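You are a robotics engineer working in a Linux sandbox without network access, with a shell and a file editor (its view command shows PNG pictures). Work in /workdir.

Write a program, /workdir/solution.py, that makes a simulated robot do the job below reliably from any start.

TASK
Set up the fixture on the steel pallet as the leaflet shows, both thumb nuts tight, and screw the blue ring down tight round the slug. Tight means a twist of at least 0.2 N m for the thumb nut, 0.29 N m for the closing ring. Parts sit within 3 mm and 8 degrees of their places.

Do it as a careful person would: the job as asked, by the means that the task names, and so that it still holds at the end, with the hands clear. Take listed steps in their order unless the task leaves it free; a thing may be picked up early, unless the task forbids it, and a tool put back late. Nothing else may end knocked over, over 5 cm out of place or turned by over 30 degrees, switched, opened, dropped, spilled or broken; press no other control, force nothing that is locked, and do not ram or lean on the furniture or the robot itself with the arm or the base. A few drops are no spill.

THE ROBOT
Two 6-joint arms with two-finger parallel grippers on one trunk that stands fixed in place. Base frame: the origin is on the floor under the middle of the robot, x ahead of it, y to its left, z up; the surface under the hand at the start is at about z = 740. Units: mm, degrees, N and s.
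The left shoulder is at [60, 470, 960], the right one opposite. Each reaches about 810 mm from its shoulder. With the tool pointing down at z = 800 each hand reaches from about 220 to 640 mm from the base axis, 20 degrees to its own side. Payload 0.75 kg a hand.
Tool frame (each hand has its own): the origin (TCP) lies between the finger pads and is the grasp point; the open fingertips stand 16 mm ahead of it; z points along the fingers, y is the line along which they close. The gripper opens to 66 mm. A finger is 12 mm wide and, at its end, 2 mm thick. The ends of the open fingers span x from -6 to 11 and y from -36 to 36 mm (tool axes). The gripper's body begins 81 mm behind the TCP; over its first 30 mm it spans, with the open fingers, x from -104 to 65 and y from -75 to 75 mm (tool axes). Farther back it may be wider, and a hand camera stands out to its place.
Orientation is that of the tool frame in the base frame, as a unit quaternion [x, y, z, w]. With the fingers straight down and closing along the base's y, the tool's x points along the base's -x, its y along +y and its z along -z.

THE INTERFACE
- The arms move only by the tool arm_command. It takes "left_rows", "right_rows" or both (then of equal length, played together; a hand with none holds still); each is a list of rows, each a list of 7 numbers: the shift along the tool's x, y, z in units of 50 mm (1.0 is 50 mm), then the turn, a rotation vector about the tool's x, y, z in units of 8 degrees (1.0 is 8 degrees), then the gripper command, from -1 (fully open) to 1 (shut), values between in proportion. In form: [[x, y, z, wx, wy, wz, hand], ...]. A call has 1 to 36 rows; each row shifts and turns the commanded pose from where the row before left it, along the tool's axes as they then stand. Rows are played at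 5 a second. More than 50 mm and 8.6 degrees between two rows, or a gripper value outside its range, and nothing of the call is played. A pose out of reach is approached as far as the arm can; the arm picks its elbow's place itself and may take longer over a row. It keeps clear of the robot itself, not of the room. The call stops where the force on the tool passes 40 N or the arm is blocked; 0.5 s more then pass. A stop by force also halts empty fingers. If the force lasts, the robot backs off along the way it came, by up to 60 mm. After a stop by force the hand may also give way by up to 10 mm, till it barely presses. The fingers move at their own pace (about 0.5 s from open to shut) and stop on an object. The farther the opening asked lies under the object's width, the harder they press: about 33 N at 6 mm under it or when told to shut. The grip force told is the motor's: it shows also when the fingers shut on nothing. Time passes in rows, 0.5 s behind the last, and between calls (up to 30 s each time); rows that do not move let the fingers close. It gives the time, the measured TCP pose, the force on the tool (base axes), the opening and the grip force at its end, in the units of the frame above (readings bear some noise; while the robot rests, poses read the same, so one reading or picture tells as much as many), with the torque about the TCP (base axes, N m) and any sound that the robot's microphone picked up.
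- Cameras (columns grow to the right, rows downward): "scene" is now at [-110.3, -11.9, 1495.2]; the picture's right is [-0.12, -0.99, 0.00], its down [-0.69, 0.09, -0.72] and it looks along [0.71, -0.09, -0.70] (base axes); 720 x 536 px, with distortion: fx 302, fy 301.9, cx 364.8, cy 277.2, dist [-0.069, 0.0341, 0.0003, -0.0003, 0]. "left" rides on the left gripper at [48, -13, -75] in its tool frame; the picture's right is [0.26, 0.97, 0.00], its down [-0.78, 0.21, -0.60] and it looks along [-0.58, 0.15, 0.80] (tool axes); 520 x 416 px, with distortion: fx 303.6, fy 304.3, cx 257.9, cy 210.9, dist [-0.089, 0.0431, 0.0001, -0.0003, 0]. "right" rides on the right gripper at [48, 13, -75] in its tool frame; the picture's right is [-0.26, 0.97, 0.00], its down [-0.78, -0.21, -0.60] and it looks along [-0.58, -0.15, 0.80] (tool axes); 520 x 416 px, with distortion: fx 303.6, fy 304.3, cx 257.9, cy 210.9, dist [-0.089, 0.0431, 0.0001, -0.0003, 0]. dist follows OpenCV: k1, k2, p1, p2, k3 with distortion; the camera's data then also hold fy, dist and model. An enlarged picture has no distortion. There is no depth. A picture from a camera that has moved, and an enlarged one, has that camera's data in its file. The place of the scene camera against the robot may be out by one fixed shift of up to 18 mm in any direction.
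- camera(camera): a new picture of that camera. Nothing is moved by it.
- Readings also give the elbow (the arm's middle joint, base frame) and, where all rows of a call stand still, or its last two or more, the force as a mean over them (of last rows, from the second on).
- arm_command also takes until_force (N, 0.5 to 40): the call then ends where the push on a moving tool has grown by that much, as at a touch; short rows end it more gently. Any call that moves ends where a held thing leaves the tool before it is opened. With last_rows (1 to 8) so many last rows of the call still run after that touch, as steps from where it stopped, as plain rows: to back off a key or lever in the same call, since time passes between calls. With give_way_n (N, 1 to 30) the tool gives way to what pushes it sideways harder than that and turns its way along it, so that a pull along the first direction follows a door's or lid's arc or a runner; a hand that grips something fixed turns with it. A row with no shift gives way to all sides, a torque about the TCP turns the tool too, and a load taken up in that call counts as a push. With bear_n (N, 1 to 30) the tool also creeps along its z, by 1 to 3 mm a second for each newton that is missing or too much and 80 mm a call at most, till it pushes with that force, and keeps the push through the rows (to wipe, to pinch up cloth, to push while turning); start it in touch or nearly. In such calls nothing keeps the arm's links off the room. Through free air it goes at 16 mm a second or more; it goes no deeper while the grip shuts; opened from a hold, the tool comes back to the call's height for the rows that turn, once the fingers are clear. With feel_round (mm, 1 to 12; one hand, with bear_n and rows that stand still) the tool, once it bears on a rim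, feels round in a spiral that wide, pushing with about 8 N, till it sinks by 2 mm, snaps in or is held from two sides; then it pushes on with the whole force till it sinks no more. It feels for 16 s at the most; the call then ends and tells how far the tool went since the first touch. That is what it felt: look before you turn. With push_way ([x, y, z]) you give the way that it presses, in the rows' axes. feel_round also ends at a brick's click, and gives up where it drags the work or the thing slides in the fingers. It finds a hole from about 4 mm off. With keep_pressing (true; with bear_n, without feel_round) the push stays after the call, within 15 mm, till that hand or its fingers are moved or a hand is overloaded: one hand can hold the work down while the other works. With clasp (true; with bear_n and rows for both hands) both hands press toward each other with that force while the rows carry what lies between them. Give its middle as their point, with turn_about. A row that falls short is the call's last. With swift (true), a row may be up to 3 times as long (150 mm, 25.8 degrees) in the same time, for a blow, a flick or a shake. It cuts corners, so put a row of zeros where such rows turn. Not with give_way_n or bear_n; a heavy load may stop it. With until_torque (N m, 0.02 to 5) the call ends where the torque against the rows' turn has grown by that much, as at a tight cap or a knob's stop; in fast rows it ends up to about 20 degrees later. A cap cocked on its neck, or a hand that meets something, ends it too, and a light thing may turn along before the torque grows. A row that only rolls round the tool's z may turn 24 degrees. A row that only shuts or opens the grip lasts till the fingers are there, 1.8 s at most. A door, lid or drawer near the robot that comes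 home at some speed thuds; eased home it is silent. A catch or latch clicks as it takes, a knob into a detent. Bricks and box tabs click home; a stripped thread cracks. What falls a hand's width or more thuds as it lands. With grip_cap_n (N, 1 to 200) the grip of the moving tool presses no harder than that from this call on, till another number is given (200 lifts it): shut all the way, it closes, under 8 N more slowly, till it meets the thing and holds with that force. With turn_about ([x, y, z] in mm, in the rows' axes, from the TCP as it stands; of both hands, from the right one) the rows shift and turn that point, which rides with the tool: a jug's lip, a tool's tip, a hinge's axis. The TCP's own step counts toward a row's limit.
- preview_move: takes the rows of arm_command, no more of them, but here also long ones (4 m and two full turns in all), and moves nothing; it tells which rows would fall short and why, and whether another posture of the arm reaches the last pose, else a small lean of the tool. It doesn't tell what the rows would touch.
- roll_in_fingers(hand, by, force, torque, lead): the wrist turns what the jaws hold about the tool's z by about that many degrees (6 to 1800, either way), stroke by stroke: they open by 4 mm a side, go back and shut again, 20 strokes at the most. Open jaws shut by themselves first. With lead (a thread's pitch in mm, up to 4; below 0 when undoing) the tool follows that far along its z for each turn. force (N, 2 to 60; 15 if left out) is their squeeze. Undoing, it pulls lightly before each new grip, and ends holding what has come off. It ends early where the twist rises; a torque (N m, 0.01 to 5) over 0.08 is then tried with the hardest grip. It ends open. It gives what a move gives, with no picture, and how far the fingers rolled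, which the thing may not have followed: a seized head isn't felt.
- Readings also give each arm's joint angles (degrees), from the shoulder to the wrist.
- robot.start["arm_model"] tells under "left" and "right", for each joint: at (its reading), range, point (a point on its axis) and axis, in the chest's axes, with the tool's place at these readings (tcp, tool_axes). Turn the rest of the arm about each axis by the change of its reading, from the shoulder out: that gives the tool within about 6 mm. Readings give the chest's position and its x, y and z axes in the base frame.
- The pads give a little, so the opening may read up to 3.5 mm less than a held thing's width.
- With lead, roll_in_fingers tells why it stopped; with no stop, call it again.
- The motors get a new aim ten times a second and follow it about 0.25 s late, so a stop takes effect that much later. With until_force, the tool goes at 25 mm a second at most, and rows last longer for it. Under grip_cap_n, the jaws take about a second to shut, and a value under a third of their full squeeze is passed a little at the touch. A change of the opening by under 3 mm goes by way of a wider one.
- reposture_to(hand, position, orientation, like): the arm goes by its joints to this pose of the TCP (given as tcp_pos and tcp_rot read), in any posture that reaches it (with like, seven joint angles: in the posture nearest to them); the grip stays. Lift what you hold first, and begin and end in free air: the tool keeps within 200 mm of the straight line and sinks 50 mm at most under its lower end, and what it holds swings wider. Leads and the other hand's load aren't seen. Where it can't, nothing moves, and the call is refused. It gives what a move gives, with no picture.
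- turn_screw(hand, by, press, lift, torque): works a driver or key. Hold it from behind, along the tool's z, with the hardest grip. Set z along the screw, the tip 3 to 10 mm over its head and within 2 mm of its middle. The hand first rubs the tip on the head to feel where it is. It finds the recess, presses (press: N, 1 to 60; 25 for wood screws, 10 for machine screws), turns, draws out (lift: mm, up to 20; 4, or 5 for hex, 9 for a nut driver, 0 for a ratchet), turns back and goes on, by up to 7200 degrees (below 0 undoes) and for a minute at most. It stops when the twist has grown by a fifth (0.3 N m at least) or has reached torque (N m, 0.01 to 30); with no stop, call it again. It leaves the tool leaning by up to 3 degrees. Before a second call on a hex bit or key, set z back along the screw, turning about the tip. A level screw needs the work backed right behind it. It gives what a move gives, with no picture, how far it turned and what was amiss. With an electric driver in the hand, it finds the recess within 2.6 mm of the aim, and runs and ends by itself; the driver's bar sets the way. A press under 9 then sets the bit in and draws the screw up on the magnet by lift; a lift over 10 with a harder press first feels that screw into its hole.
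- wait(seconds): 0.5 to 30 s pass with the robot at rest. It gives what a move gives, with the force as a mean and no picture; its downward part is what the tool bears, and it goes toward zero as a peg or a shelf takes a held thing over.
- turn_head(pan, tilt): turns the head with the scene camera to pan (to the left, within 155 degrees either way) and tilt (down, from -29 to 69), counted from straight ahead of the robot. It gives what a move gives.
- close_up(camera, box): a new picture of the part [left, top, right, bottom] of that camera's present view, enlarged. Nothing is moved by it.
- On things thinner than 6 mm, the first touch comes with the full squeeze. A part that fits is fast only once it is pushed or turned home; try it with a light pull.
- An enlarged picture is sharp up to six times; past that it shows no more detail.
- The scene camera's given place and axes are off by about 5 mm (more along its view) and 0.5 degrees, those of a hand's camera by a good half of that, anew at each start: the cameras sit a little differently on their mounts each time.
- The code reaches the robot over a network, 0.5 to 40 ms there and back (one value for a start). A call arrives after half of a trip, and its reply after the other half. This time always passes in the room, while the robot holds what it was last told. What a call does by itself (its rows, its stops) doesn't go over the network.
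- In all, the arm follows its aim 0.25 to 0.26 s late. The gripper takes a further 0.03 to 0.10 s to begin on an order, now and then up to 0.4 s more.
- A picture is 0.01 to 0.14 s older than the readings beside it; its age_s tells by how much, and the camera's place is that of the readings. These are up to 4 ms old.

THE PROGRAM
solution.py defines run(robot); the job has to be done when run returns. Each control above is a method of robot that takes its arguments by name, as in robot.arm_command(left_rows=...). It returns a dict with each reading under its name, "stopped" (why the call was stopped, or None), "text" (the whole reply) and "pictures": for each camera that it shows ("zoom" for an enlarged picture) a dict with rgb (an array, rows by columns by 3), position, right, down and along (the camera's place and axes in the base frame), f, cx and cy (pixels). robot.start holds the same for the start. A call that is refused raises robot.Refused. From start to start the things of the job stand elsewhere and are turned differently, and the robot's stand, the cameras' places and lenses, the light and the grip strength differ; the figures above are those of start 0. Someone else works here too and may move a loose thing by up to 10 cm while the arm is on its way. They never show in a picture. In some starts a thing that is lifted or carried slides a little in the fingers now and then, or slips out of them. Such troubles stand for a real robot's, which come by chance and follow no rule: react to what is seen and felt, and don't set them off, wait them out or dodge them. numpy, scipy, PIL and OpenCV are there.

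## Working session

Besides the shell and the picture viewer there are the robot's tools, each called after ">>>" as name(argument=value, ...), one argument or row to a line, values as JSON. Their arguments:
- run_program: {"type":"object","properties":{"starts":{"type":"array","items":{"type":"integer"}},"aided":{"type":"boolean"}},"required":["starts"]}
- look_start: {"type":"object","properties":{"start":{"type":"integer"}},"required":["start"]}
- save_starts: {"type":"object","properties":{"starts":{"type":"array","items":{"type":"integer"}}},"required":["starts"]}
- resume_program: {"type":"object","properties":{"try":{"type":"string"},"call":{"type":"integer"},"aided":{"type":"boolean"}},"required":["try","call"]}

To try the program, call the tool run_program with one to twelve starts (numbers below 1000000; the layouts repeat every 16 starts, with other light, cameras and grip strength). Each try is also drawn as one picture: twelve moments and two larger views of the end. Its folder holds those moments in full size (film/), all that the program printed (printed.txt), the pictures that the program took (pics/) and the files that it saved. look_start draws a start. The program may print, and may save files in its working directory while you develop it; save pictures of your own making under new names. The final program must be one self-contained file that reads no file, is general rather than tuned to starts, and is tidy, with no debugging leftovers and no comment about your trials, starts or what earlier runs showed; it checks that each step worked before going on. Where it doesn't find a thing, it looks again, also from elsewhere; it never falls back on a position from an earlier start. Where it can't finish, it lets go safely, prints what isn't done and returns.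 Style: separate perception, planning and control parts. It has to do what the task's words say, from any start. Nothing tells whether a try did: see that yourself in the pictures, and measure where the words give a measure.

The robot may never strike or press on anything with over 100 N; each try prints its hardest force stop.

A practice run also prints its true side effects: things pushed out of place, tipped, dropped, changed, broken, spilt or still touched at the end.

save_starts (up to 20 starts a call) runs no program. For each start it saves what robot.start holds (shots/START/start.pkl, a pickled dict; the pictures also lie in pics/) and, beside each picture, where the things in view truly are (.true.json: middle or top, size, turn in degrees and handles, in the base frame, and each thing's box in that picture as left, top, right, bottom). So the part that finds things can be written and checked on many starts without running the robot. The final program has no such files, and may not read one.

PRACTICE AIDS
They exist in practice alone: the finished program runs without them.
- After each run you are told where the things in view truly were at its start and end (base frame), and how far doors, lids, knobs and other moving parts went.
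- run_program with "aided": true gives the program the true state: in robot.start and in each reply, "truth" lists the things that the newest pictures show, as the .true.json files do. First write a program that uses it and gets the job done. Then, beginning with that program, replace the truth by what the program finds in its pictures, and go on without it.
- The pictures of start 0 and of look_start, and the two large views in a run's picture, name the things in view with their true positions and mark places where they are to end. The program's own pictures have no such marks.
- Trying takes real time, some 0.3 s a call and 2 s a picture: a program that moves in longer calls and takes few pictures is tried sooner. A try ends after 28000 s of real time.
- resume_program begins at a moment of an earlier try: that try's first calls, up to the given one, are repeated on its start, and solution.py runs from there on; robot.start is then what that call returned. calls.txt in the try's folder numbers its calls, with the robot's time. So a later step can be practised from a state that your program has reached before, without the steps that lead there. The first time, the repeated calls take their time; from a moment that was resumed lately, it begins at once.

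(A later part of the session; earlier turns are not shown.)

```bash
cd /workdir; cat src/h_plan.py
```

```text
# =====================================================================================
# PLANNING
# =====================================================================================

TIP = 16.0
DOWNWARD = turn(Y, 180)
SAFE_TILTS = dict(pin=(), slug=(8,), nut=(10, 20), ring=(15, 30), chuck=(15, 30), riser=(15, 30), jaw=())


class Grasp:
    """A way to hold a part: the tool's pose in the part's frame, and the width between the pads.

    The fingers' middle line crosses the anchor, so deep behind their tips, and leans about the
    closing line. A steep grasp may leave the part on its edge, to settle by itself; tips are such poses.
    """

    def __init__(self, kind, anchor, depth, yaw, lean, width, cost):
        middle = 0.5 if kind in ('nut', 'ring') else 2.0
        self.pose = shift(anchor) @ turn(Z, yaw) @ turn(Y, lean) @ DOWNWARD @ shift(-middle, 0, depth - TIP)
        self.width, self.lean, self.depth = width, lean, depth
        self.cost = cost + abs(lean) / 60 + (min(abs(lean), 50) / 45) ** 2
        self.opening = min(width + 13, Arm.FULL_OPENING)
        self.tilts = np.array([0] + [tilt for tilt in SAFE_TILTS[kind] if abs(lean) - tilt > 20])
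        skin = SHAPES[kind].skin
        turns = [turn(heading(yaw + 90), -np.sign(lean) * tilt) for tilt in self.tilts]
        edges = [skin[carry(tip, skin)[:, 2].argmin()] for tip in turns]
        self.tips = np.array([shift(edge) @ tip @ shift(-edge) for tip, edge in zip(turns, edges)])


def make_grasps(kind):
    """The grasps of a part; a nut, a ring or a jaw may have to be taken from its underside."""
    leans = [sign * lean for lean in (0, 5, 10, 15, 20, 27, 35, 42, 48) for sign in (1, -1)][1:]
    steep = [sign * lean for lean in (55, 62, 75, 90, 105, 120, 132, 138, 150, 165, 180) for sign in (1, -1)][:-1]
    table = dict(
        pin=(10.0, [0], leans + steep[:8], [((0, 0, 30), 7, 0), ((0, 0, 29), 3, 0.5), ((0, 0, 28), 0.5, 1.0)]),
        slug=(25.0, [0], leans + steep[:8], [((0, 0, 49), 7, 0), ((0, 0, 42), 7, 0.3), ((0, 0, 42), 3, 0.7)]),
        nut=(26.0, [0], leans + steep, [((0, 0, 11), 6.5, 0), ((0, 0, 11), 4, 0.4), ((0, 0, 13), 4, 0.6), ((0, 0, 11), 2, 0.9)]),
        ring=(58.0, [0], leans + steep, [((0, 0, 16), 7, 0), ((0, 0, 19), 5, 0.4)]),
        chuck=(46.0, range(0, 180, 15), leans + steep[:8], [((0, 0, 24), 7, 0)]),
        riser=(56.0, [0], leans + steep[:8], [((0, 0, 8), 5.5, 0), ((0, 0, 8), 3, 0.4)]),
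        jaw=(36.0, [90, -90], leans + steep, [((0, 2.5, 34), 7, 0), ((0, 2.5, 30), 3, 0.4), ((0, 4, 26), 0, 1.0)]))
    width, yaws, leans, anchors = table[kind]
    return [Grasp(kind, np.array(anchor) - (kind == 'jaw' and abs(lean) > 90) * (2 * anchor[2] - HEIGHT[kind]) * Z,
                  depth, yaw, lean, width, cost) for anchor, depth, cost in anchors for yaw in yaws for lean in leans]


def make_symmetries(kind):
    """The motions that leave a part as it is."""
    step = 15 if kind in ROUND_KINDS else 360 if kind == 'jaw' else 180
    flips = [np.eye(4)] + [turn(X, 180, Z * HEIGHT[kind] / 2)] * (kind in ('pin', 'slug', 'riser'))
    return [flip @ turn(Z, yaw) for flip in flips for yaw in range(0, 360, step)]


GRASPS = {kind: make_grasps(kind) for kind in HEIGHT}
SLIDING_GRASPS = dict(
    riser=[Grasp('riser', (x, 0, 8), 4, 0, lean, 56.0, abs(x) / 60) for x in (-62, -45, 0, 45, 62) for lean in (0, 20, -20, 35, -35, 48, -48)],
    chuck=[grasp for grasp in GRASPS['chuck'] if abs(grasp.lean) in (0, 20, 35, 48)])
SYMMETRIES = {kind: np.array(make_symmetries(kind)) for kind in HEIGHT}


@functools.lru_cache(64)
def hand_points(opening, outermost=False):
    """Points on the gripper and the margin that each should keep; the margins grow toward the wrist."""
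    points = np.vstack([FINGERS[side].skin + side * opening / 2 * Y for side in (-1, 1)] + [SHAPES['palm'].skin])
    if outermost:
        points = points[ConvexHull(points).vertices]
    return points, 0.6 + 0.055 * (TIP - points[:, 2])


def resting(part, pose):
    """The pose at which a part so turned rests on the board, with its middle over that origin."""
    pose = pose @ shift(-part.shape.middle)
    return shift(Z * (BOARD_Z - part.at(pose).skin[:, 2].min())) @ pose


def settled(part, pose):
    """The pose that a part takes when it is left on the board."""
    skin = part.at(pose).skin
    return swing(pose[:3, 2], Z, skin[skin[:, 2].argmin()]) @ pose if pose[2, 2] > 0.75 else pose


class Planner:
    """Chooses grasps, resting places and paths."""

    APPROACH, SQUEEZE = 42.0, 2.0
    LEVEL_HOLD = 36.0  # at a greater lean a plate sags between the fingers

    def __init__(self, world):
        self.world, self.shunned = world, []

    def strain(self, arm, poses, rise, kind=None):
        """How awkward it is for the arm to be at each pose and to lift such a part from it; infinite if it can't."""
        bare = arm.calibration.bare(poses)
        slack = np.minimum(arm.chain.slack(bare), arm.chain.slack(shift(Z * rise) @ bare))
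        q = arm.chain.solve(bare)
        _, _, bend, twist, pitch, roll = np.moveaxis(q, -1, 0)
        lean = np.degrees(np.arccos(np.clip(-bare[..., 2, 2], -1, 1)))
        able = (slack > 2) & (lean < 53) & (bend < 150) & (pitch > 22) & (pitch < 118) & (abs(twist) < 80) & (abs(roll) < 163)
        cost = 1.5 * (1 - slack / 30).clip(0) ** 2 + (roll / 200) ** 2 + (twist / 70) ** 2 + (lean / 60) ** 2
        if kind in PLATES:
            burden = arm.chain.burden(q) * dict(chuck=1.0, riser=0.97)[kind]
            able, cost = able & (burden < 0.997), cost + 3 * ((burden - 0.952) / 0.041).clip(0) ** 2
        for other, pose in self.shunned:
            if other is arm:
                apart = np.abs(poses - pose)[..., :3, :] / (0.25, 0.25, 0.25, 15)
                cost = cost + 1.5 * (apart.max((-2, -1)) < 1)
        return np.where(able, cost, np.inf)

    @staticmethod
    def reaches(arm, pose):
        """Whether the arm gets to a pose, however awkwardly."""
        return arm.chain.slack(arm.calibration.bare(pose)) > -3 and angle_between(pose[:3, 2], -Z) < 60

    def room(self, pose, opening, part):
        """How much room the open hand has to spare at a pose and on its way there."""
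        room = np.inf
        for back, outermost in ((0, True), (0, False), (15, False), (self.APPROACH, False)):
            if room > -self.SQUEEZE:
                points, margins = hand_points(opening, outermost)
                room = min(room, self.world.clearance(carry(pose @ shift(-back * Z), points), margins, [part]))
        return room

    def crowding(self, pose, opening, part):
        """A cost for want of room; the hand gives up its margins only as a last resort."""
        room = self.room(pose, opening, part)
        return np.inf if room <= -self.SQUEEZE else 1.2 * max(0.0, 1 - room / 5) ** 2 + (room < 0) * (5 - 2 * room)

    def easiest(self, part, tools, strains, opening):
        """The cost and the index of the easiest of some poses of the tool at a part."""
        best = (np.inf, None)
        for k in np.argsort(strains):
            if strains[k] >= best[0]:
                break
            cost = strains[k] + self.crowding(tools[k], opening, part)
            if cost < best[0]:
                best = (cost, k)
        return best

    def has_room(self, part, pose, room):
        """Whether a part at a pose would keep so far from all things but the board."""
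        skin, skip = part.at(pose).skin, [part, self.world.board]
        return self.world.clearance(skin + 25 * Z, room, skip) >= 0 and all(
            body.distance(skin).min() >= room for body in self.world.bodies
            if body not in skip and norm(body.middle - skin.mean(0)) < body.shape.radius + part.shape.radius + room)

    def free_spots(self, part, count):
        """Upright poses of a part on the board with room round them, those nearest to the pallet first."""
        world, spots = self.world, []
        half = BOARD_SIZE / 2 - 30
        grid = [(x, y, 0) for x in np.arange(-half[0], half[0], 20) for y in np.arange(-half[1], half[1], 20)]
        points = sorted(carry(world.board.pose, grid), key=lambda p: norm(p - world.pallet.pose[:3, 3]) + 0.4 * p[0])
        yaws = (0,) if part.kind in ROUND_KINDS else (0, 90, 45, 135)
        for point, yaw, room in ((p, yaw, room) for room in (24, 12) for p in points for yaw in yaws):
            if len(spots) < count and all(norm(point - spot[:3, 3]) > 55 for spot in spots):
                pose = frame(world.board.pose[:3, :3], point) @ turn(Z, yaw)
                overhang = (np.abs(carry(inverse(world.board.pose), part.at(pose).skin)[:, :2]) - BOARD_SIZE / 2).max()
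                if overhang < -10 and self.has_room(part, pose, room):
                    spots.append(pose)
        return spots

    def transfer(self, part, seats):
        """The next move on the cheapest way of a part to one of the seats; it may end at a resting place."""
        search = Search(self, part, seats)
        best = search.solve()
        if best.cost > Search.RESTAGING + 0.5:
            spots = self.free_spots(part, 22)
            yaws = range(0, 360, 45) if part.kind == 'jaw' else (0,)
            best = search.solve('upright', [spot @ turn(Z, yaw) for spot in spots[:12] for yaw in yaws])
            stances = [turn(X, -90)] + [turn(X, 180)] * bool(part.axis[2] < -0.3)
            for stance in stances * (part.kind not in PLATES):
                if best.cost > 3 * Search.RESTAGING:
                    poses = [resting(part, spot @ turn(Z, yaw) @ stance) for spot in spots for yaw in range(0, 360, 30)]
                    best = search.solve('overturned', [pose for pose in poses if self.has_room(part, pose, 5)])
        if part.kind in PLATES and best.cost > 3.5 * Search.RESTAGING:
            slide = self.slide(part)
            return slide if slide.arm else best
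        return best

    def slide(self, part):
        """A short slide that frees a plate which can't be lifted where it lies."""
        best, spins, board = Transfer(np.inf), SYMMETRIES[part.kind], [self.world.board]
        moves = [shift(length * heading(angle)) for length in (30, 55) for angle in range(0, 360, 30)]
        moves = [move for move in moves if self.has_room(part, move @ part.pose, 8)
                 and self.has_room(part, between(np.eye(4), move, 0.4) @ part.pose, 0)
                 and overlap(part.at(move @ part.pose), board) < overlap(part, board) + 12 * (abs(part.axis[2]) < 0.99) + 2]
        for arm, grasp, start in itertools.product(self.world.link.arms, SLIDING_GRASPS[part.kind], part.pose @ spins):
            tool = start @ grasp.pose
            cost = grasp.cost + self.strain(arm, tool, 15)
            if moves and cost < best.cost and self.room(tool, grasp.opening, part) > 0:
                tools = np.array(moves) @ tool
                strains = np.minimum(self.strain(arm, tools, 15, part.kind), self.strain(arm, tools, 15) + 5)
                extra, k = self.easiest(part, tools, strains, grasp.opening)
                if cost + extra < best.cost:
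                    best = Transfer(cost + extra, arm, grasp, start, moves[k] @ start, slides=True)
        return best

    def refuge(self, arm):
        """A pose on the board at which the arm can leave its load: upright, or else as it is."""
        part = arm.load
        spots = self.free_spots(part, 8)
        yaws = range(0, 360, 180 if part.kind in PLATES else 30)
        for stance in (np.eye(4), swing(part.pose[2, :3], Z)) * bool(spots):
            poses = np.array([resting(part, spot @ turn(Z, yaw) @ stance) for spot in spots for yaw in yaws])
            tools = poses @ inverse(arm.hold)
            k = self.easiest(part, tools, self.strain(arm, tools, 20, part.kind), round(arm.grip_width + 9))[1]
            if k is not None:
                return poses[k]

    def strokes(self, part):
        """The arm, the grasp and the poses of an upright part through which one stroke turns it farthest."""
        poses = np.array([part.pose @ turn(Z, yaw) for yaw in range(0, 360, 5)])
        best = (0, None, None, None)
        for grasp, arm in itertools.product(GRASPS[part.kind], self.world.link.arms):
            if abs(grasp.lean) <= 20 and grasp.depth > 6:
                tools = poses @ grasp.pose
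                rolls = arm.chain.solve(arm.calibration.bare(tools))[:, 5]
                able = np.isfinite(self.strain(arm, tools, 12)) & (np.abs(rolls) < 153)
                order = np.array([k for k in np.argsort(rolls) if able[k]], int)
                run = max(np.split(order, np.flatnonzero(np.diff(rolls[order]) > 9) + 1), key=len)
                merit = len(run) / (1 + abs(grasp.lean) / 15)
                if merit > best[0] and all(self.room(tool, grasp.width + 9, part) > 0 for tool in tools[run[::4]]):
                    best = (merit, arm, grasp, poses[run])
        return best[1:]

    def route(self, arm, goal):
        """A path of the joints to a pose, no higher than it needs to be; None if there is none."""
        points, margins = hand_points(round(max(arm.opening, arm.width)))
        if arm.load:
            skin = carry(arm.hold, arm.load.shape.skin)
            points, margins = np.vstack([points, skin]), np.r_[margins, np.full(len(skin), 6.0 * (arm.load.kind in PLATES))]

        def is_free(pose):
            return self.world.clearance(carry(pose, points), margins + 12, [arm.load]) >= 0

        ends = [arm.pose, goal]
        lows = [carry(end, points)[:, 2].min() for end in ends]
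        for level, tuck in itertools.product(min(lows) + np.arange(0, 260, 15), (0, 70)):
            tops = []
            for end, low in zip(ends, lows):
                inward = unit((arm.chain.shoulder - end[:3, 3]) * (1, 1, 0))
                tops.append(shift(Z * max(0.0, level - low) + tuck * inward * (level - low > 60)) @ end)
            distance, angle = gap(*tops)
            joints = np.linspace(*map(arm.calibration.solve, tops), int(max(distance / 14, angle / 3.5)) + 2)
            crossing = [arm.calibration.pose(q) for q in joints]
            if distance < 8 and angle < 4 or all(map(is_free, crossing)):
                if arm.load and not tuck:
                    crossing = self.lowered(arm, crossing, ends, is_free)
                up = arm.line(crossing[0], 30) if gap(ends[0], crossing[0])[0] > 1 else []
                down = arm.line(goal, 25, crossing[-1]) if gap(goal, crossing[-1])[0] > 1 else []
                return up + arm.through(crossing, 26 if arm.load else 38) + down

    @staticmethod
    def lowered(arm, crossing, ends, is_free):
        """A level crossing, lowered wherever there is room, so that a load has little way to fall."""
        spare = np.zeros(len(crossing))
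        for k, pose in enumerate(crossing):
            for drop in range(6, int(pose[2, 3] - min(end[2, 3] for end in ends)), 6):
                lower = shift(-drop * Z) @ pose
                if arm.chain.slack(arm.calibration.bare(lower)) < 2 or not is_free(lower):
                    break
                spare[k] = drop
        for k, end in zip((0, -1), ends):
            spare[k] = min(spare[k], max(0.0, crossing[k][2, 3] - end[2, 3]))
        along = np.cumsum([0.0] + [gap(a, b)[0] for a, b in zip(crossing, crossing[1:])])
        drops = (spare + 2.0 * (np.abs(along - along[:, None]) - 16).clip(0)).min(1)
        return [shift(-drop * Z) @ pose for drop, pose in zip(drops, crossing)]


class Transfer:
    """A plan to move a part once: to a seat, or to a resting place if that is None."""

    def __init__(self, cost, arm=None, grasp=None, start=None, end=None, seat=None, slides=False):
        self.cost, self.arm, self.grasp, self.start, self.end = cost, arm, grasp, start, end
        self.seat, self.slides = seat, slides


class Search:
    """Finds the cheapest chain of up to four moves that brings a part to a seat.

    Two tables tell, for each stop and each hold, what it costs to pick the part up there and to
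    place it there. They begin as lower bounds, and are made exact where the cheapest chain runs.
    """

    PICK, PLACE = 0, 1
    RESTAGING = 2.2

    def __init__(self, planner, part, seats):
        self.planner, self.part, self.seats = planner, part, seats
        self.holds = list(itertools.product(planner.world.link.arms, GRASPS[part.kind]))
        self.stops, self.chosen = [], {}
        self.costs = np.zeros((2, 0, len(self.holds)))
        self.add('start', [part.pose])
        self.add('seat', [seat.pose for seat in seats])

    def options(self, action, role, poses, hold):
        """For each of the poses, those that come to the same, and what they cost if nothing is near."""
        (arm, grasp), same, extra = hold, SYMMETRIES[self.part.kind], 0.0
        if action == self.PLACE:
            same = same[same[:, 2, 2] > 0]
            if role == 'upright':
                same, extra = (same[:, None] @ grasp.tips).reshape(-1, 4, 4), np.tile(grasp.tilts / 25, len(same))
        options = np.array(poses)[:, None] @ same
        tools = options @ grasp.pose
        points, margins = hand_points(grasp.opening, True)
        lowest = (tools[..., 2, :3] @ points.T - margins).min(-1) + tools[..., 2, 3]
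        able = lowest > (BENCH_Z if role == 'start' else BOARD_Z)
        if role == 'seat' and self.part.kind in PLATES:
            able &= abs(grasp.lean) < Planner.LEVEL_HOLD
        strains = self.planner.strain(arm, tools, self.seats[0].hover if role == 'seat' else 18, self.part.kind)
        return options, np.where(able, strains + extra, np.inf)

    def add(self, role, poses):
        costs = np.full((2, len(poses), len(self.holds)), np.inf)
        for action in dict(start=[self.PICK], seat=[self.PLACE]).get(role, [self.PICK, self.PLACE]):
            for k, hold in enumerate(self.holds):
                costs[action, :, k] = self.options(action, role, poses, hold)[1].min(1)
        self.stops += [(role, pose) for pose in poses]
        self.costs = np.concatenate([self.costs, costs], 1)

    def make_exact(self, action, stop, k):
        (role, pose), grasp = self.stops[stop], self.holds[k][1]
        (options,), (strains,) = self.options(action, role, [pose], self.holds[k])
        opening = grasp.opening if action == self.PICK else grasp.width + 7
        self.costs[action, stop, k], best = self.planner.easiest(self.part, options @ grasp.pose, strains, opening)
        self.chosen[action, stop, k] = None if best is None else options[best]

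    def cheapest_chain(self):
        """The cost of the cheapest chain by the tables, and the entries that it runs through."""
        done = np.array([role == 'seat' for role, _ in self.stops])
        grasps = np.array([grasp.cost for _, grasp in self.holds])
        to_go, layers = np.where(done, 0, np.inf), []
        for _ in range(4):
            placing = self.costs[self.PLACE] + to_go[:, None]
            moving = self.costs[self.PICK] + grasps + placing.min(0)
            to_go = np.where(done, 0, moving.min(1) + self.RESTAGING)
            layers.append((moving.argmin(1), placing.argmin(0)))
        entries, stop = [], 0
        for holds, ends in reversed(layers):
            if not done[stop]:
                entries += [(self.PICK, stop, holds[stop]), (self.PLACE, ends[holds[stop]], holds[stop])]
                stop = ends[holds[stop]]
        return to_go[0] - self.RESTAGING, entries

    def solve(self, role=None, poses=()):
        """The first move of the cheapest chain, after more stops have been added."""
        if poses:
            self.add(role, poses)
        while True:
            cost, entries = self.cheapest_chain()
            if not np.isfinite(cost):
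                return Transfer(np.inf)
            rough = [entry for entry in entries if entry not in self.chosen]
            if not rough:
                _, stop, k = entries[1]
                seat = self.seats[stop - 1] if self.stops[stop][0] == 'seat' else None
                return Transfer(cost, *self.holds[k], self.chosen[entries[0]], self.chosen[entries[1]], seat)
            self.make_exact(*rough[0])


class Seat:
    """Where a part belongs on the pallet, and the heights over the pallet's foot on its way there.

    The part's foot is clear of everything at top, meets its guide at entry, and slides freely down to
    rest. From there a threaded part is screwed down till it takes a twist, in N m.
    """

    def __init__(self, name, kind, pallet, place, entry, top=None, rest=None, twist=None):
        z = place[2, 3]
        self.name, self.kind, self.pallet, self.place, self.twist = name, kind, pallet, place, twist
        self.entry, self.hover, self.rest = entry - z, (top or entry) + 13 - z, (rest or z) - z
        self.part = self.borne = None

    @property
    def pose(self):
        return self.pallet.pose @ self.place

    @property
    def finished(self):
        return self.part is not None and (self.twist is None or self.borne is not None)

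    @property
    def fault(self):
        if not self.finished:
            return f'{self.name} is not tight' if self.part else f'{self.name} is not in place'
        if self.twist and self.borne < self.twist:
            return f'{self.name} may not be tight, as the fingers slip on it at {self.borne:.2f} N m'

    def height(self, part):
        """How far a part is above the seat."""
        return (part.middle - carry(self.pose, part.shape.middle))[2]

    def guides(self, part):
        """Whether a part is in this seat's guide, at whatever height."""
        aside = (part.middle - carry(self.pose, part.shape.middle))[:2]
        return part.kind == self.kind and norm(aside) < 4 and self.height(part) < self.entry + 3

    def holds(self, part):
        """Whether a part has gone in as far as it slides."""
        upright = np.max((part.pose @ SYMMETRIES[self.kind])[:, 2, 2]) > np.cos(np.radians(6))
        return self.guides(part) and upright and self.height(part) < self.rest + 3.2


def make_seats(pallet):
    """The seats in the leaflet's order, in groups within which the order is free."""
    chuck = PALLET_TOP + RISER_TOP
    flange, boss = chuck + FLANGE_TOP, chuck + BOSS_TOP
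    floor = boss - BORE_DEPTH
    slug_top = floor + HEIGHT['slug']
    return [
        [Seat('a dowel pin', 'pin', pallet, shift(x, 0, PALLET_TOP - PIN_DEPTH), PALLET_TOP) for x in (-PIN_X, PIN_X)],
        [Seat('the riser', 'riser', pallet, shift(PALLET_TOP * Z), STUD_TOP)],
        [Seat('the chuck body', 'chuck', pallet, shift(chuck * Z), STUD_TOP)],
        [Seat('a thumb nut', 'nut', pallet, shift(x, 0, flange), STUD_TOP, rest=flange + 8.0, twist=0.2)
         for x in (-STUD_X, STUD_X)],
        [Seat('a soft jaw', 'jaw', pallet, shift(floor * Z) @ turn(Z, yaw), boss) for yaw in (0, 180)],
        [Seat('the slug', 'slug', pallet, shift(floor * Z), floor + HEIGHT['jaw'])],
        [Seat('the ring', 'ring', pallet, shift(RING_Z * Z), slug_top - 26, top=slug_top, rest=RING_Z + 6, twist=0.29)]]
```

```bash
cd /workdir; cat src/i_job.py
```

```text
# =====================================================================================
# THE JOB
# =====================================================================================

class Handler:
    """Picks parts up and puts them down."""

    def __init__(self, world):
        self.world, self.planner = world, Planner(world)

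    def park(self, arm):
        """Takes a hand out to its own side, clear of the other hand and of the scene camera's view."""
        side = np.sign(arm.chain.shoulder[1])
        goal = shift(330, side * 470, 1030) @ DOWNWARD
        if gap(arm.pose, goal)[0] > 30:
            if self.world.terrain is None:
                arm.follow(list(arm.q + np.outer(eased(10), arm.calibration.solve(goal) - arm.q)))
            else:
                self.travel(arm, goal)

    def make_way(self, arm):
        for other in self.world.link.arms:
            if other is not arm:
                self.park(other)

    def travel(self, arm, goal):
        path = self.planner.route(arm, goal)
        if path is None:
            raise Setback('there is no free path')
        self.check(arm, arm.follow(path) if path else None)

    def check(self, arm, stopped=None):
        """Makes sure that a move ran to its end and that the load is still in the fingers."""
        if arm.load and arm.width < arm.grip_width - 4:
            self.world.bodies.remove(arm.load)
            kind, arm.load = arm.load.kind, None
            raise Setback(f'the {kind} slipped out of the fingers')
        if stopped:
            raise Setback(f'the arm was stopped: {stopped}')

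    def carry_out(self, part, plan):
        """Makes a planned move, unless a close look shows that it needs a new plan."""
        arm, seat = plan.arm, plan.seat
        spin = inverse(seat.pose) @ plan.end if seat else None
        if not self.approach(part, plan):
            return self.lift(arm, 45)
        self.pick(arm, part, plan.grasp)
        if plan.slides:
            return self.slide(arm, plan)
        self.lift_off(arm)
        if seat:
            self.enter(arm, seat, spin)
            self.sink(arm, seat, spin)
            self.release(arm)
            self.gauge(arm, seat, part, 1.0 if seat.height(part) < seat.rest + 1.2 else 2.5)
        else:
            self.set_down(arm, plan.end)

    # ---- picking

    def approach(self, part, plan):
        """Brings the open fingers round a part, looking twice; tells whether the plan still fits."""
        arm, grasp = plan.arm, plan.grasp

        def tool(back):
            return part.pose @ grasp.pose @ shift(-back * Z)

        def fits():
            self.world.confirm(arm, part)
            distance, angle = gap(plan.start, part.pose)
            return (distance < 30 and angle < 20 and self.planner.reaches(arm, tool(0))
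                    and self.planner.room(tool(0), grasp.opening, part) > -Planner.SQUEEZE - 2)

        part.pose, arm.opening = plan.start, grasp.opening
        self.make_way(arm)
        self.travel(arm, tool(Planner.APPROACH))
        if not fits():
            return False
        above = tool(0.6 * Planner.APPROACH)
        self.check(arm, arm.follow(arm.line(above, 12) + arm.line(tool(3), 8, above)))
        return fits()

    def pick(self, arm, part, grasp):
        arm.trim(part.pose @ grasp.pose, 10 * Z, spread((0.9, 0.9, 1.3), 1.5), np.eye(3), 4)
        arm.set_opening(0, grip_cap_n=200)
        if abs(arm.width + arm.PAD_GIVE - grasp.width) > 3:
            arm.set_opening(grasp.opening)
            raise Setback(f'the fingers did not close on the {part.kind} as they should')
        self.take(arm, part, inverse(grasp.pose))

    @staticmethod
    def take(arm, part, planned):
        """Notes a part as held: closing has centred it between the pads and laid it along them."""
        offset = twist_to(planned, inverse(arm.pose) @ part.pose)
        offset[1] = offset[3] = offset[5] = 0
        arm.load, arm.hold, arm.grip_width = part, screw(offset, planned[:3, 3]) @ planned, arm.width
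        part.sigma = spread((1.2, 0.4, 1.2), (1.0, 3.0, 1.5))
        arm.carry_load()
        arm.friction.loosen(0.5)
        arm.calibration.loosen(0.02)

    def lift_off(self, arm):
        """Makes sure that the arm can raise a plate before it carries it anywhere."""
        part, start = arm.load, arm.pose[2, 3]
        if part.kind in PLATES:
            self.lift(arm, 20)
            self.check(arm)
            if arm.pose[2, 3] < start + 5:
                self.release(arm)
                raise Setback(f'the {part.kind} is too heavy for the arm there')

    def release(self, arm):
        """Lets go of the load where it is and draws the fingers back."""
        part = arm.load
        arm.relax()
        arm.load = None
        self.world.put(part, 1.5)
        arm.set_opening(arm.grip_width + 9)
        arm.friction.loosen(0.5)
        self.check(arm, arm.move(arm.pose @ shift(-32 * Z), 10))
        return part

    def withdraw(self, arm):
        """Frees a hand from whatever it was doing, and leaves its load on the board."""
        if not arm.load and arm.opening == 0:
            arm.set_opening(arm.width + 9)
        self.lift(arm, 45)
        if arm.load:
            end = self.planner.refuge(arm)
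            if end is None:
                raise Setback(f'there is no place for the {arm.load.kind}')
            self.set_down(arm, end)

    def lift(self, arm, height):
        """Raises a hand that is low, drawing it toward the shoulder as far as its reach demands."""
        pose = arm.pose
        if pose[2, 3] < BOARD_Z + 170:
            goal = shift(height * (Z if arm.load else unit(Z - pose[:3, 2]))) @ pose
            shortfall = max(0.0, 3 - arm.chain.slack(arm.calibration.bare(goal)))
            arm.move(shift(-shortfall * unit(arm.chain.wrist(goal))) @ goal, 10)

    def lower_and_open(self, arm):
        """Lets go of the load on whatever lies under it."""
        drop = arm.load.skin[:, 2].min() - BENCH_Z
        arm.push(arm.line(shift(-drop * Z) @ arm.pose, 5), until_force=12)
        self.release(arm)

    # ---- placing

    def sight(self, arm, point):
        """Measures the held part against the things below it."""
        sighting = self.world.look(arm, point, overhead=True)
        self.check(arm)
        return sighting

    def sight_seat(self, arm, seat, spin):
        """Measures the held part against the fixture; tells whether both are seen well, and the part is steady."""
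        part, hold = arm.load, arm.hold
        sighting = self.sight(arm, part.pose[:3, 3])
        if sighting.turn_over(part):
            raise Setback(f'{seat.name} is upside down in the fingers')
        if not self.planner.reaches(arm, seat.pose @ spin @ inverse(arm.hold)):
            raise Setback(f'{seat.name} has turned too far in the fingers')
        if sighting.quality(self.world.fixture) < 0.58:
            arm.calibration = arm.calibration.doubted()
            return False
        distance, angle = gap(hold, arm.hold)
        return distance < 2.5 and angle < 4

    def line_up(self, arm, pose, gap_mm, tolerance, tries):
        """Brings the held part over a pose, on the arc along which the shoulder would lower it there."""
        arc = arm.chain.jacobian(arm.q)[:3, 1]
        arc = arc / arc[2]
        return arm.trim(shift(gap_mm * arc) @ pose @ inverse(arm.hold), arm.hold[:3, 3], tolerance, np.c_[X, Y, arc], tries)

    def set_down(self, arm, end):
        """Rests the held part on the board."""
        part = arm.load
        self.travel(arm, shift(18 * Z) @ end @ inverse(arm.hold))
        hold = arm.hold
        self.sight(arm, part.middle)
        if part.kind in PLATES:  # the board levels a plate that sags between the fingers
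            arm.hold = shift(carry(arm.hold @ inverse(hold), 9 * Z) - 9 * Z) @ hold
            arm.carry_load()
        end = shift(Z * (BOARD_Z - part.at(end).skin[:, 2].min())) @ end
        arm.move(shift(6 * Z) @ end @ inverse(arm.hold), 8)
        self.line_up(arm, end, 5, spread(2.5, 1.5), 2)
        arm.push(arm.line(shift(-3 * Z) @ end @ inverse(arm.hold), 3))
        self.check(arm)
        self.release(arm)
        part.pose = shift((part.pose - end)[:3, 3] * (1, 1, 0)) @ settled(part, end)
        self.world.put(part, 2.0)

    def slide(self, arm, plan):
        """Draws the held part along the ground."""
        self.check(arm, arm.move(shift(1.5 * Z) @ plan.end @ inverse(plan.start) @ arm.pose, 5))
        part = self.release(arm)
        part.pose = shift((part.pose - plan.end)[:3, 3] * (1, 1, 0)) @ plan.end

    def enter(self, arm, seat, spin):
        """Starts the held part into its guide; spin is the turn that it is to have in its seat."""
        part = arm.load

        def tool(height):
            return shift(height * Z) @ seat.pose @ spin @ inverse(arm.hold)

        self.travel(arm, tool(seat.hover))
        for _ in range(3):
            if self.sight_seat(arm, seat, spin):
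                break
            self.check(arm, arm.move(tool(seat.hover + 4), 7))
        else:
            raise Setback(f'{seat.name} and its seat are not seen well')
        for _ in range(6):
            self.check(arm, arm.move(tool(seat.entry + 4.5), 7))
            if not self.sight_seat(arm, seat, spin):
                continue
            yaw = 0.4 if part.kind in PLATES else 1.5
            miss = self.line_up(arm, shift(seat.entry * Z) @ seat.pose @ spin, 3.2, spread((0.45, 0.45, 1.5), (1.0, 1.0, yaw)), 8)
            if miss > 3:
                continue
            start = seat.height(part)
            dip = arm.dip(seat.height(part) - seat.entry + 1.5)
            stopped = arm.push([(arm.q + dip) / 2, dip, dip] + arm.line(tool(seat.entry - 6.5), 2.5, arm.calibration.pose(dip)))
            if not stopped and seat.height(part) > seat.entry - 4 and arm.force[2] < 6:
                stopped = arm.push(arm.line(tool(seat.entry - 9), 3))
            say('   enter', part.kind, f'miss {miss:.1f} from {start - seat.entry:.1f} to {seat.height(part) - seat.entry:.1f}', twist_to(seat.pose, part.pose)[:2], arm.force)
            self.check(arm, stopped)
            if seat.height(part) < seat.entry - 4:
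                return
            arm.relax()
            arm.move(tool(seat.entry + 9), 7)
        raise Setback(f'{seat.name} does not go in')

    def sink(self, arm, seat, spin):
        """Lowers a started part till it rests."""
        part = arm.load
        for beyond in (2, 5, 8):
            goal = shift((seat.rest - beyond) * Z) @ seat.pose @ spin
            stopped = arm.push(arm.line(goal @ inverse(arm.hold), 5), until_force=14)
            say('   sink', part.kind, f'{seat.height(part):.1f}', twist_to(seat.pose, part.pose)[:2], arm.force)
            self.check(arm)
            if seat.height(part) < seat.rest + (12 if stopped else 1.2):
                return

    def gauge(self, arm, seat, part, doubt=2.5):
        """Measures how high a part that was let go sits in its guide, where it is known within the doubt."""
        part.sigma = spread((0.5, 0.5, doubt), 1.5)
        sighting = self.world.look(arm, part.middle, overhead=True)
        if sighting.share(part) < 0.68 or abs(seat.height(part) - seat.rest) > 2:
            upright = swing(part.axis, Z, part.middle) @ part.pose
            lowest = shift(seat.pose[:3, 3] - upright[:3, 3]) @ upright
            sighting.seek(part, [shift(height * Z) @ lowest for height in np.arange(0, seat.entry + 3, 3.5)])
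        if part.kind == 'nut' and part.loose:
            sighting.turn_over(part)
        if sighting.share(part) < 0.4:
            self.world.bodies.remove(part)
            raise Setback(f'{seat.name} is not where it was put')
        say('   gauge', f'{seat.height(part):.1f}', twist_to(seat.pose, part.pose)[:2], f'{angle_between(part.axis, Z):.1f}', f'{sighting.share(part):.2f}')
        return seat.height(part)


class Turner:
    """Screws a nut or the ring down: stroke by stroke with a light grip, then tight with the full one."""

    STROKE_GRIPS = dict(nut=25, ring=15)
    RESISTANCE, WRIST_STIFFNESS = 0.13, 0.09
    WRIST_FRICTION, ARM_FRICTION = 0.045, 0.1

    def __init__(self, handler, seat):
        self.handler, self.seat, self.part = handler, seat, seat.part
        self.arm, self.grasp, poses = handler.planner.strokes(self.part)
        if self.arm is None:
            raise Setback(f'no hand can turn {seat.name}')
        self.sweep = 5.0 * (len(poses) - 1)
        self.opening = min(self.grasp.width + 10, Arm.FULL_OPENING)
        self.first = inverse(self.part.pose) @ shift(2 * Z) @ poses[0] @ self.grasp.pose
        self.friction = self.ARM_FRICTION if self.grasp.lean else self.WRIST_FRICTION
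        self.wanted = 1.5 * seat.twist + self.friction

    def screw_down(self):
        """Gives the twist that the part bore in the end."""
        say('SCREW', self.seat.name, self.arm.side, self.grasp.lean, self.sweep)
        handler, arm, twists = self.handler, self.arm, []
        handler.make_way(arm)
        arm.opening = self.opening
        handler.travel(arm, self.part.pose @ self.first @ shift(-30 * Z))
        self.height()
        handler.check(arm, arm.move(self.part.pose @ self.first, 8))
        height = self.height()
        free = height > 0.6
        for _ in range(6):
            if free:
                self.run_down()
            twist = self.tighten()
            height, free = self.height(), twist < self.RESISTANCE and not twists
            if not free:
                twists.append(twist)
            if len(twists) == 3 or twist > 1.1 * self.seat.twist:
                break
        if twists and height > 3.2:
            self.back_off()
            raise Setback(f'{self.seat.name} jams before it is down')
        handler.check(arm, arm.move(arm.pose @ shift(-32 * Z), 10))
        if not twists:
            raise Setback(f'{self.seat.name} does not get tight')
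        return max(twists)

    def height(self):
        return self.handler.gauge(self.arm, self.seat, self.part)

    def grip(self, force):
        """Closes the fingers round the part where a stroke begins."""
        arm = self.arm
        arm.trim(self.part.pose @ self.first, 10 * Z, spread((0.8, 0.8, 1.8), (1.0, 1.0, 5)), np.eye(3), 4)
        arm.set_opening(0, grip_cap_n=force)
        if abs(arm.width + arm.PAD_GIVE - self.grasp.width) > 3:
            raise Setback(f'the fingers did not close on {self.seat.name} as they should')

    def swing_back(self):
        """Opens the fingers and turns them back to where a stroke begins; gives the angle."""
        arm = self.arm
        arm.set_opening(self.opening, grip_cap_n=200)
        first = self.part.pose @ self.first
        angle = (bearing(first[:3, 1]) - bearing(arm.pose[:3, 1]) + 20) % 360 - 20
        sunk = first[2, 3] - arm.pose[2, 3]
        self.handler.check(arm, arm.follow(self.arc(-angle, -sunk if sunk > 3 else 0.0)))
        return angle

    def arc(self, angle, press=0.0):
        """The joints' path that takes the hand clockwise round the part, leaning on it by so many mm."""
        arm = self.arm
        if self.grasp.lean == 0:
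            return [arm.dip(press) + np.eye(6)[5] * share * angle for share in eased(abs(angle) / 22)]
        return [arm.calibration.solve(shift(-press * Z) @ turn(Z, -share * angle, self.part.middle) @ arm.pose)
                for share in eased(abs(angle) / 6)]

    def run_down(self):
        """Turns the part till it resists."""
        arm, unseen = self.arm, 0.0
        for stroke in range(int(3300 / self.sweep) + 1):
            self.grip(self.STROKE_GRIPS[self.part.kind])
            resists = arm.push(self.arc(self.sweep, 1.5), until_torque=self.RESISTANCE)
            strayed = norm((carry(arm.pose, 10 * Z) - self.part.middle)[:2]) > 4
            say('   stroke', stroke, f'{arm.q[5]:.0f}', arm.pose[:3, 3] - self.part.pose[:3, 3], arm.force, f'{arm.twist:.2f}', bool(resists), 'strayed' * int(strayed))
            unseen += self.swing_back()
            if resists or strayed or unseen > 500:
                unseen = 0.0
                if self.height() < 0.3 or resists:
                    return
        raise Setback(f'{self.seat.name} does not run down')

    def tighten(self):
        """Turns on in small steps; gives the highest twist that lasted for two readings.

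        Where the fingers slip early, a quick turn follows, in which they hold more.
        """
        arm = self.arm
        self.grip(200)
        lead, pose, angle, twists = arm.aim - arm.q, arm.pose, 0.0, [0.0, 0.0]
        while angle < min(42, self.sweep) and min(twists[-2:]) < self.wanted:
            angle += np.clip((self.wanted - arm.twist) / self.WRIST_STIFFNESS, 0.8, 3.0)
            aim = arm.calibration.solve(turn(Z, -angle, self.part.middle) @ pose) + lead
            self.handler.check(arm, arm.command([arm.aim + np.eye(6)[5] * (aim - arm.aim) if self.grasp.lean == 0 else aim]))
            twists.append(arm.twist)
            say(f'      tighten {angle:.1f} {arm.twist:.2f}', arm.force)
        borne = float(np.convolve(twists, (0.5, 0.5)).max()) - self.friction
        if borne < 1.25 * self.seat.twist and self.sweep > 90:
            stopped = arm.push(self.arc(40), until_torque=self.wanted)
            say('   quick', stopped, arm.pose[:3, 3] - self.part.pose[:3, 3], arm.force)
        self.swing_back()
        return borne

    def back_off(self):
        """Undoes the part by one stroke."""
        self.arm.follow(self.arc(self.sweep))
        self.arm.set_opening(0, grip_cap_n=200)
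        self.arm.push(self.arc(-self.sweep, 1.5), until_torque=2 * self.wanted)


class Job:
    """The steps of the leaflet, each checked before the next begins."""

    HEAD_POSES = ((3, 52, 1.0), (3, 48, 1.4), (20, 50, 1.4), (-15, 50, 1.4))
    LOOKOUTS = ((400, 230, -90), (330, 120, 0), (380, 150, 80))
    STEPS_PER_GROUP = 22

    def __init__(self, robot):
        self.link = Link(robot)
        self.world = World(self.link)
        self.handler = Handler(self.world)
        self.groups = []

    def work(self):
        self.begin()
        for seats in self.groups:
            self.complete(seats)

    def begin(self):
        for arm in self.link.arms:
            self.world.calibrate_camera(arm)
            self.handler.park(arm)
        for head_pose in self.HEAD_POSES:
            view = self.world.find_kit(*head_pose)
            if view:
                self.groups = make_seats(self.world.pallet)
                return self.world.survey(view)
        raise Setback('the pallet is nowhere to be seen')

    def complete(self, seats):
        """Fills a group of seats, taking stock after each setback."""
        trouble = None
        for _ in range(self.STEPS_PER_GROUP):
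            try:
                if trouble:
                    self.recover(seats)
                trouble = None
                self.step(seats)
            except Setback as setback:
                print(f'Trying again, because {setback}.')
                say('SETBACK', setback)
                trouble = setback
            if all(seat.finished for seat in seats) and not trouble:
                return
        raise Setback(trouble or f'{seats[0].name} does not get to its place')

    def step(self, seats):
        for seat in seats:
            if seat.part and not seat.finished:
                seat.borne = Turner(self.handler, seat).screw_down()
                say('BORNE', seat.name, seat.borne)
                return
        empty = [seat for seat in seats if not seat.part]
        if empty:
            self.advance(empty)
            self.note_seated(seats)

    def loose(self, kind):
        return [body for body in self.world.bodies if body.loose and body.kind == kind]

    def note_seated(self, seats):
        for seat in seats:
            if seat.part not in self.world.bodies:
                seat.part = next((part for part in self.loose(seat.kind) if seat.holds(part)), None)
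                if seat.part:
                    seat.part.loose, seat.part.sigma = False, spread(0.2, 0.3)

    def advance(self, seats):
        """Brings one part to one of the empty seats, or a step nearer to it."""
        handler, kind = self.handler, seats[0].kind
        if not self.loose(kind):
            self.search(kind)
        stuck = [part for part in self.loose(kind) if any(seat.guides(part) for seat in seats)]
        plans = [(handler.planner.transfer(part, seats), part) for part in stuck or self.loose(kind)]
        plan, part = min(plans, key=lambda entry: entry[0].cost)
        if plan.arm is None:
            if part.seen < CLEAR_SCORE[kind] + 0.05:
                self.world.refute(part)
            raise Setback(f'no hand can take the {kind}')
        say('PLAN', kind, plan.arm.side, f'cost {plan.cost:.2f} lean {plan.grasp.lean} depth {plan.grasp.depth} seat {bool(plan.seat)}', part.middle, plan.start[:3, 2], plan.end[:3, 3], plan.end[:3, 2])
        try:
            handler.carry_out(part, plan)
        except Setback:
            handler.planner.shunned.append((plan.arm, (plan.end if plan.arm.load else plan.start) @ plan.grasp.pose))
            raise

    def clear_hands(self):
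        for arm in self.link.arms:
            self.handler.withdraw(arm)
        for arm in self.link.arms:
            self.handler.park(arm)

    def recover(self, seats):
        """Frees the hands and looks at the whole bench again."""
        self.clear_hands()
        self.world.survey(self.world.mosaic(), seats)
        self.note_seated(seats)

    def search(self, kind):
        """Looks for a part that the survey missed: farther round, then from the hands."""
        self.clear_hands()
        self.world.survey(self.world.mosaic(4, 3, 1.4))
        for arm, (x, y, yaw) in itertools.product(self.link.arms, self.LOOKOUTS):
            if not self.loose(kind):
                side = np.sign(arm.chain.shoulder[1])
                self.handler.make_way(arm)
                arm.opening = arm.FULL_OPENING
                self.handler.travel(arm, shift(x, side * y, BOARD_Z + 165) @ turn(Z, side * yaw) @ DOWNWARD)
                self.world.scan(arm)
        if not self.loose(kind):
            self.world.refuted.clear()
            raise Setback(f'the {kind} is nowhere to be seen')

    def stand_down(self):
        """Lets go of everything and takes the hands away from the work."""
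        for arm in self.link.arms:
            for action in (self.handler.withdraw, lambda arm: arm.load and self.handler.lower_and_open(arm), self.handler.park):
                try:
                    action(arm)
                except Setback as setback:
                    print(f'While clearing the {arm.side} hand, {setback}.')

    def undone(self):
        seats = [seat for group in self.groups for seat in group]
        return [seat.fault for seat in seats if seat.fault] if seats else ['nothing is in place']


def run(robot):
    job = Job(robot)
    try:
        job.work()
    except Setback as setback:
        print(f'Giving up, because {setback}.')
    job.stand_down()
    undone = job.undone()
    print('Not done: ' + '; '.join(undone) + '.' if undone else 'The fixture is set up, and both nuts and the ring are tight.')
```

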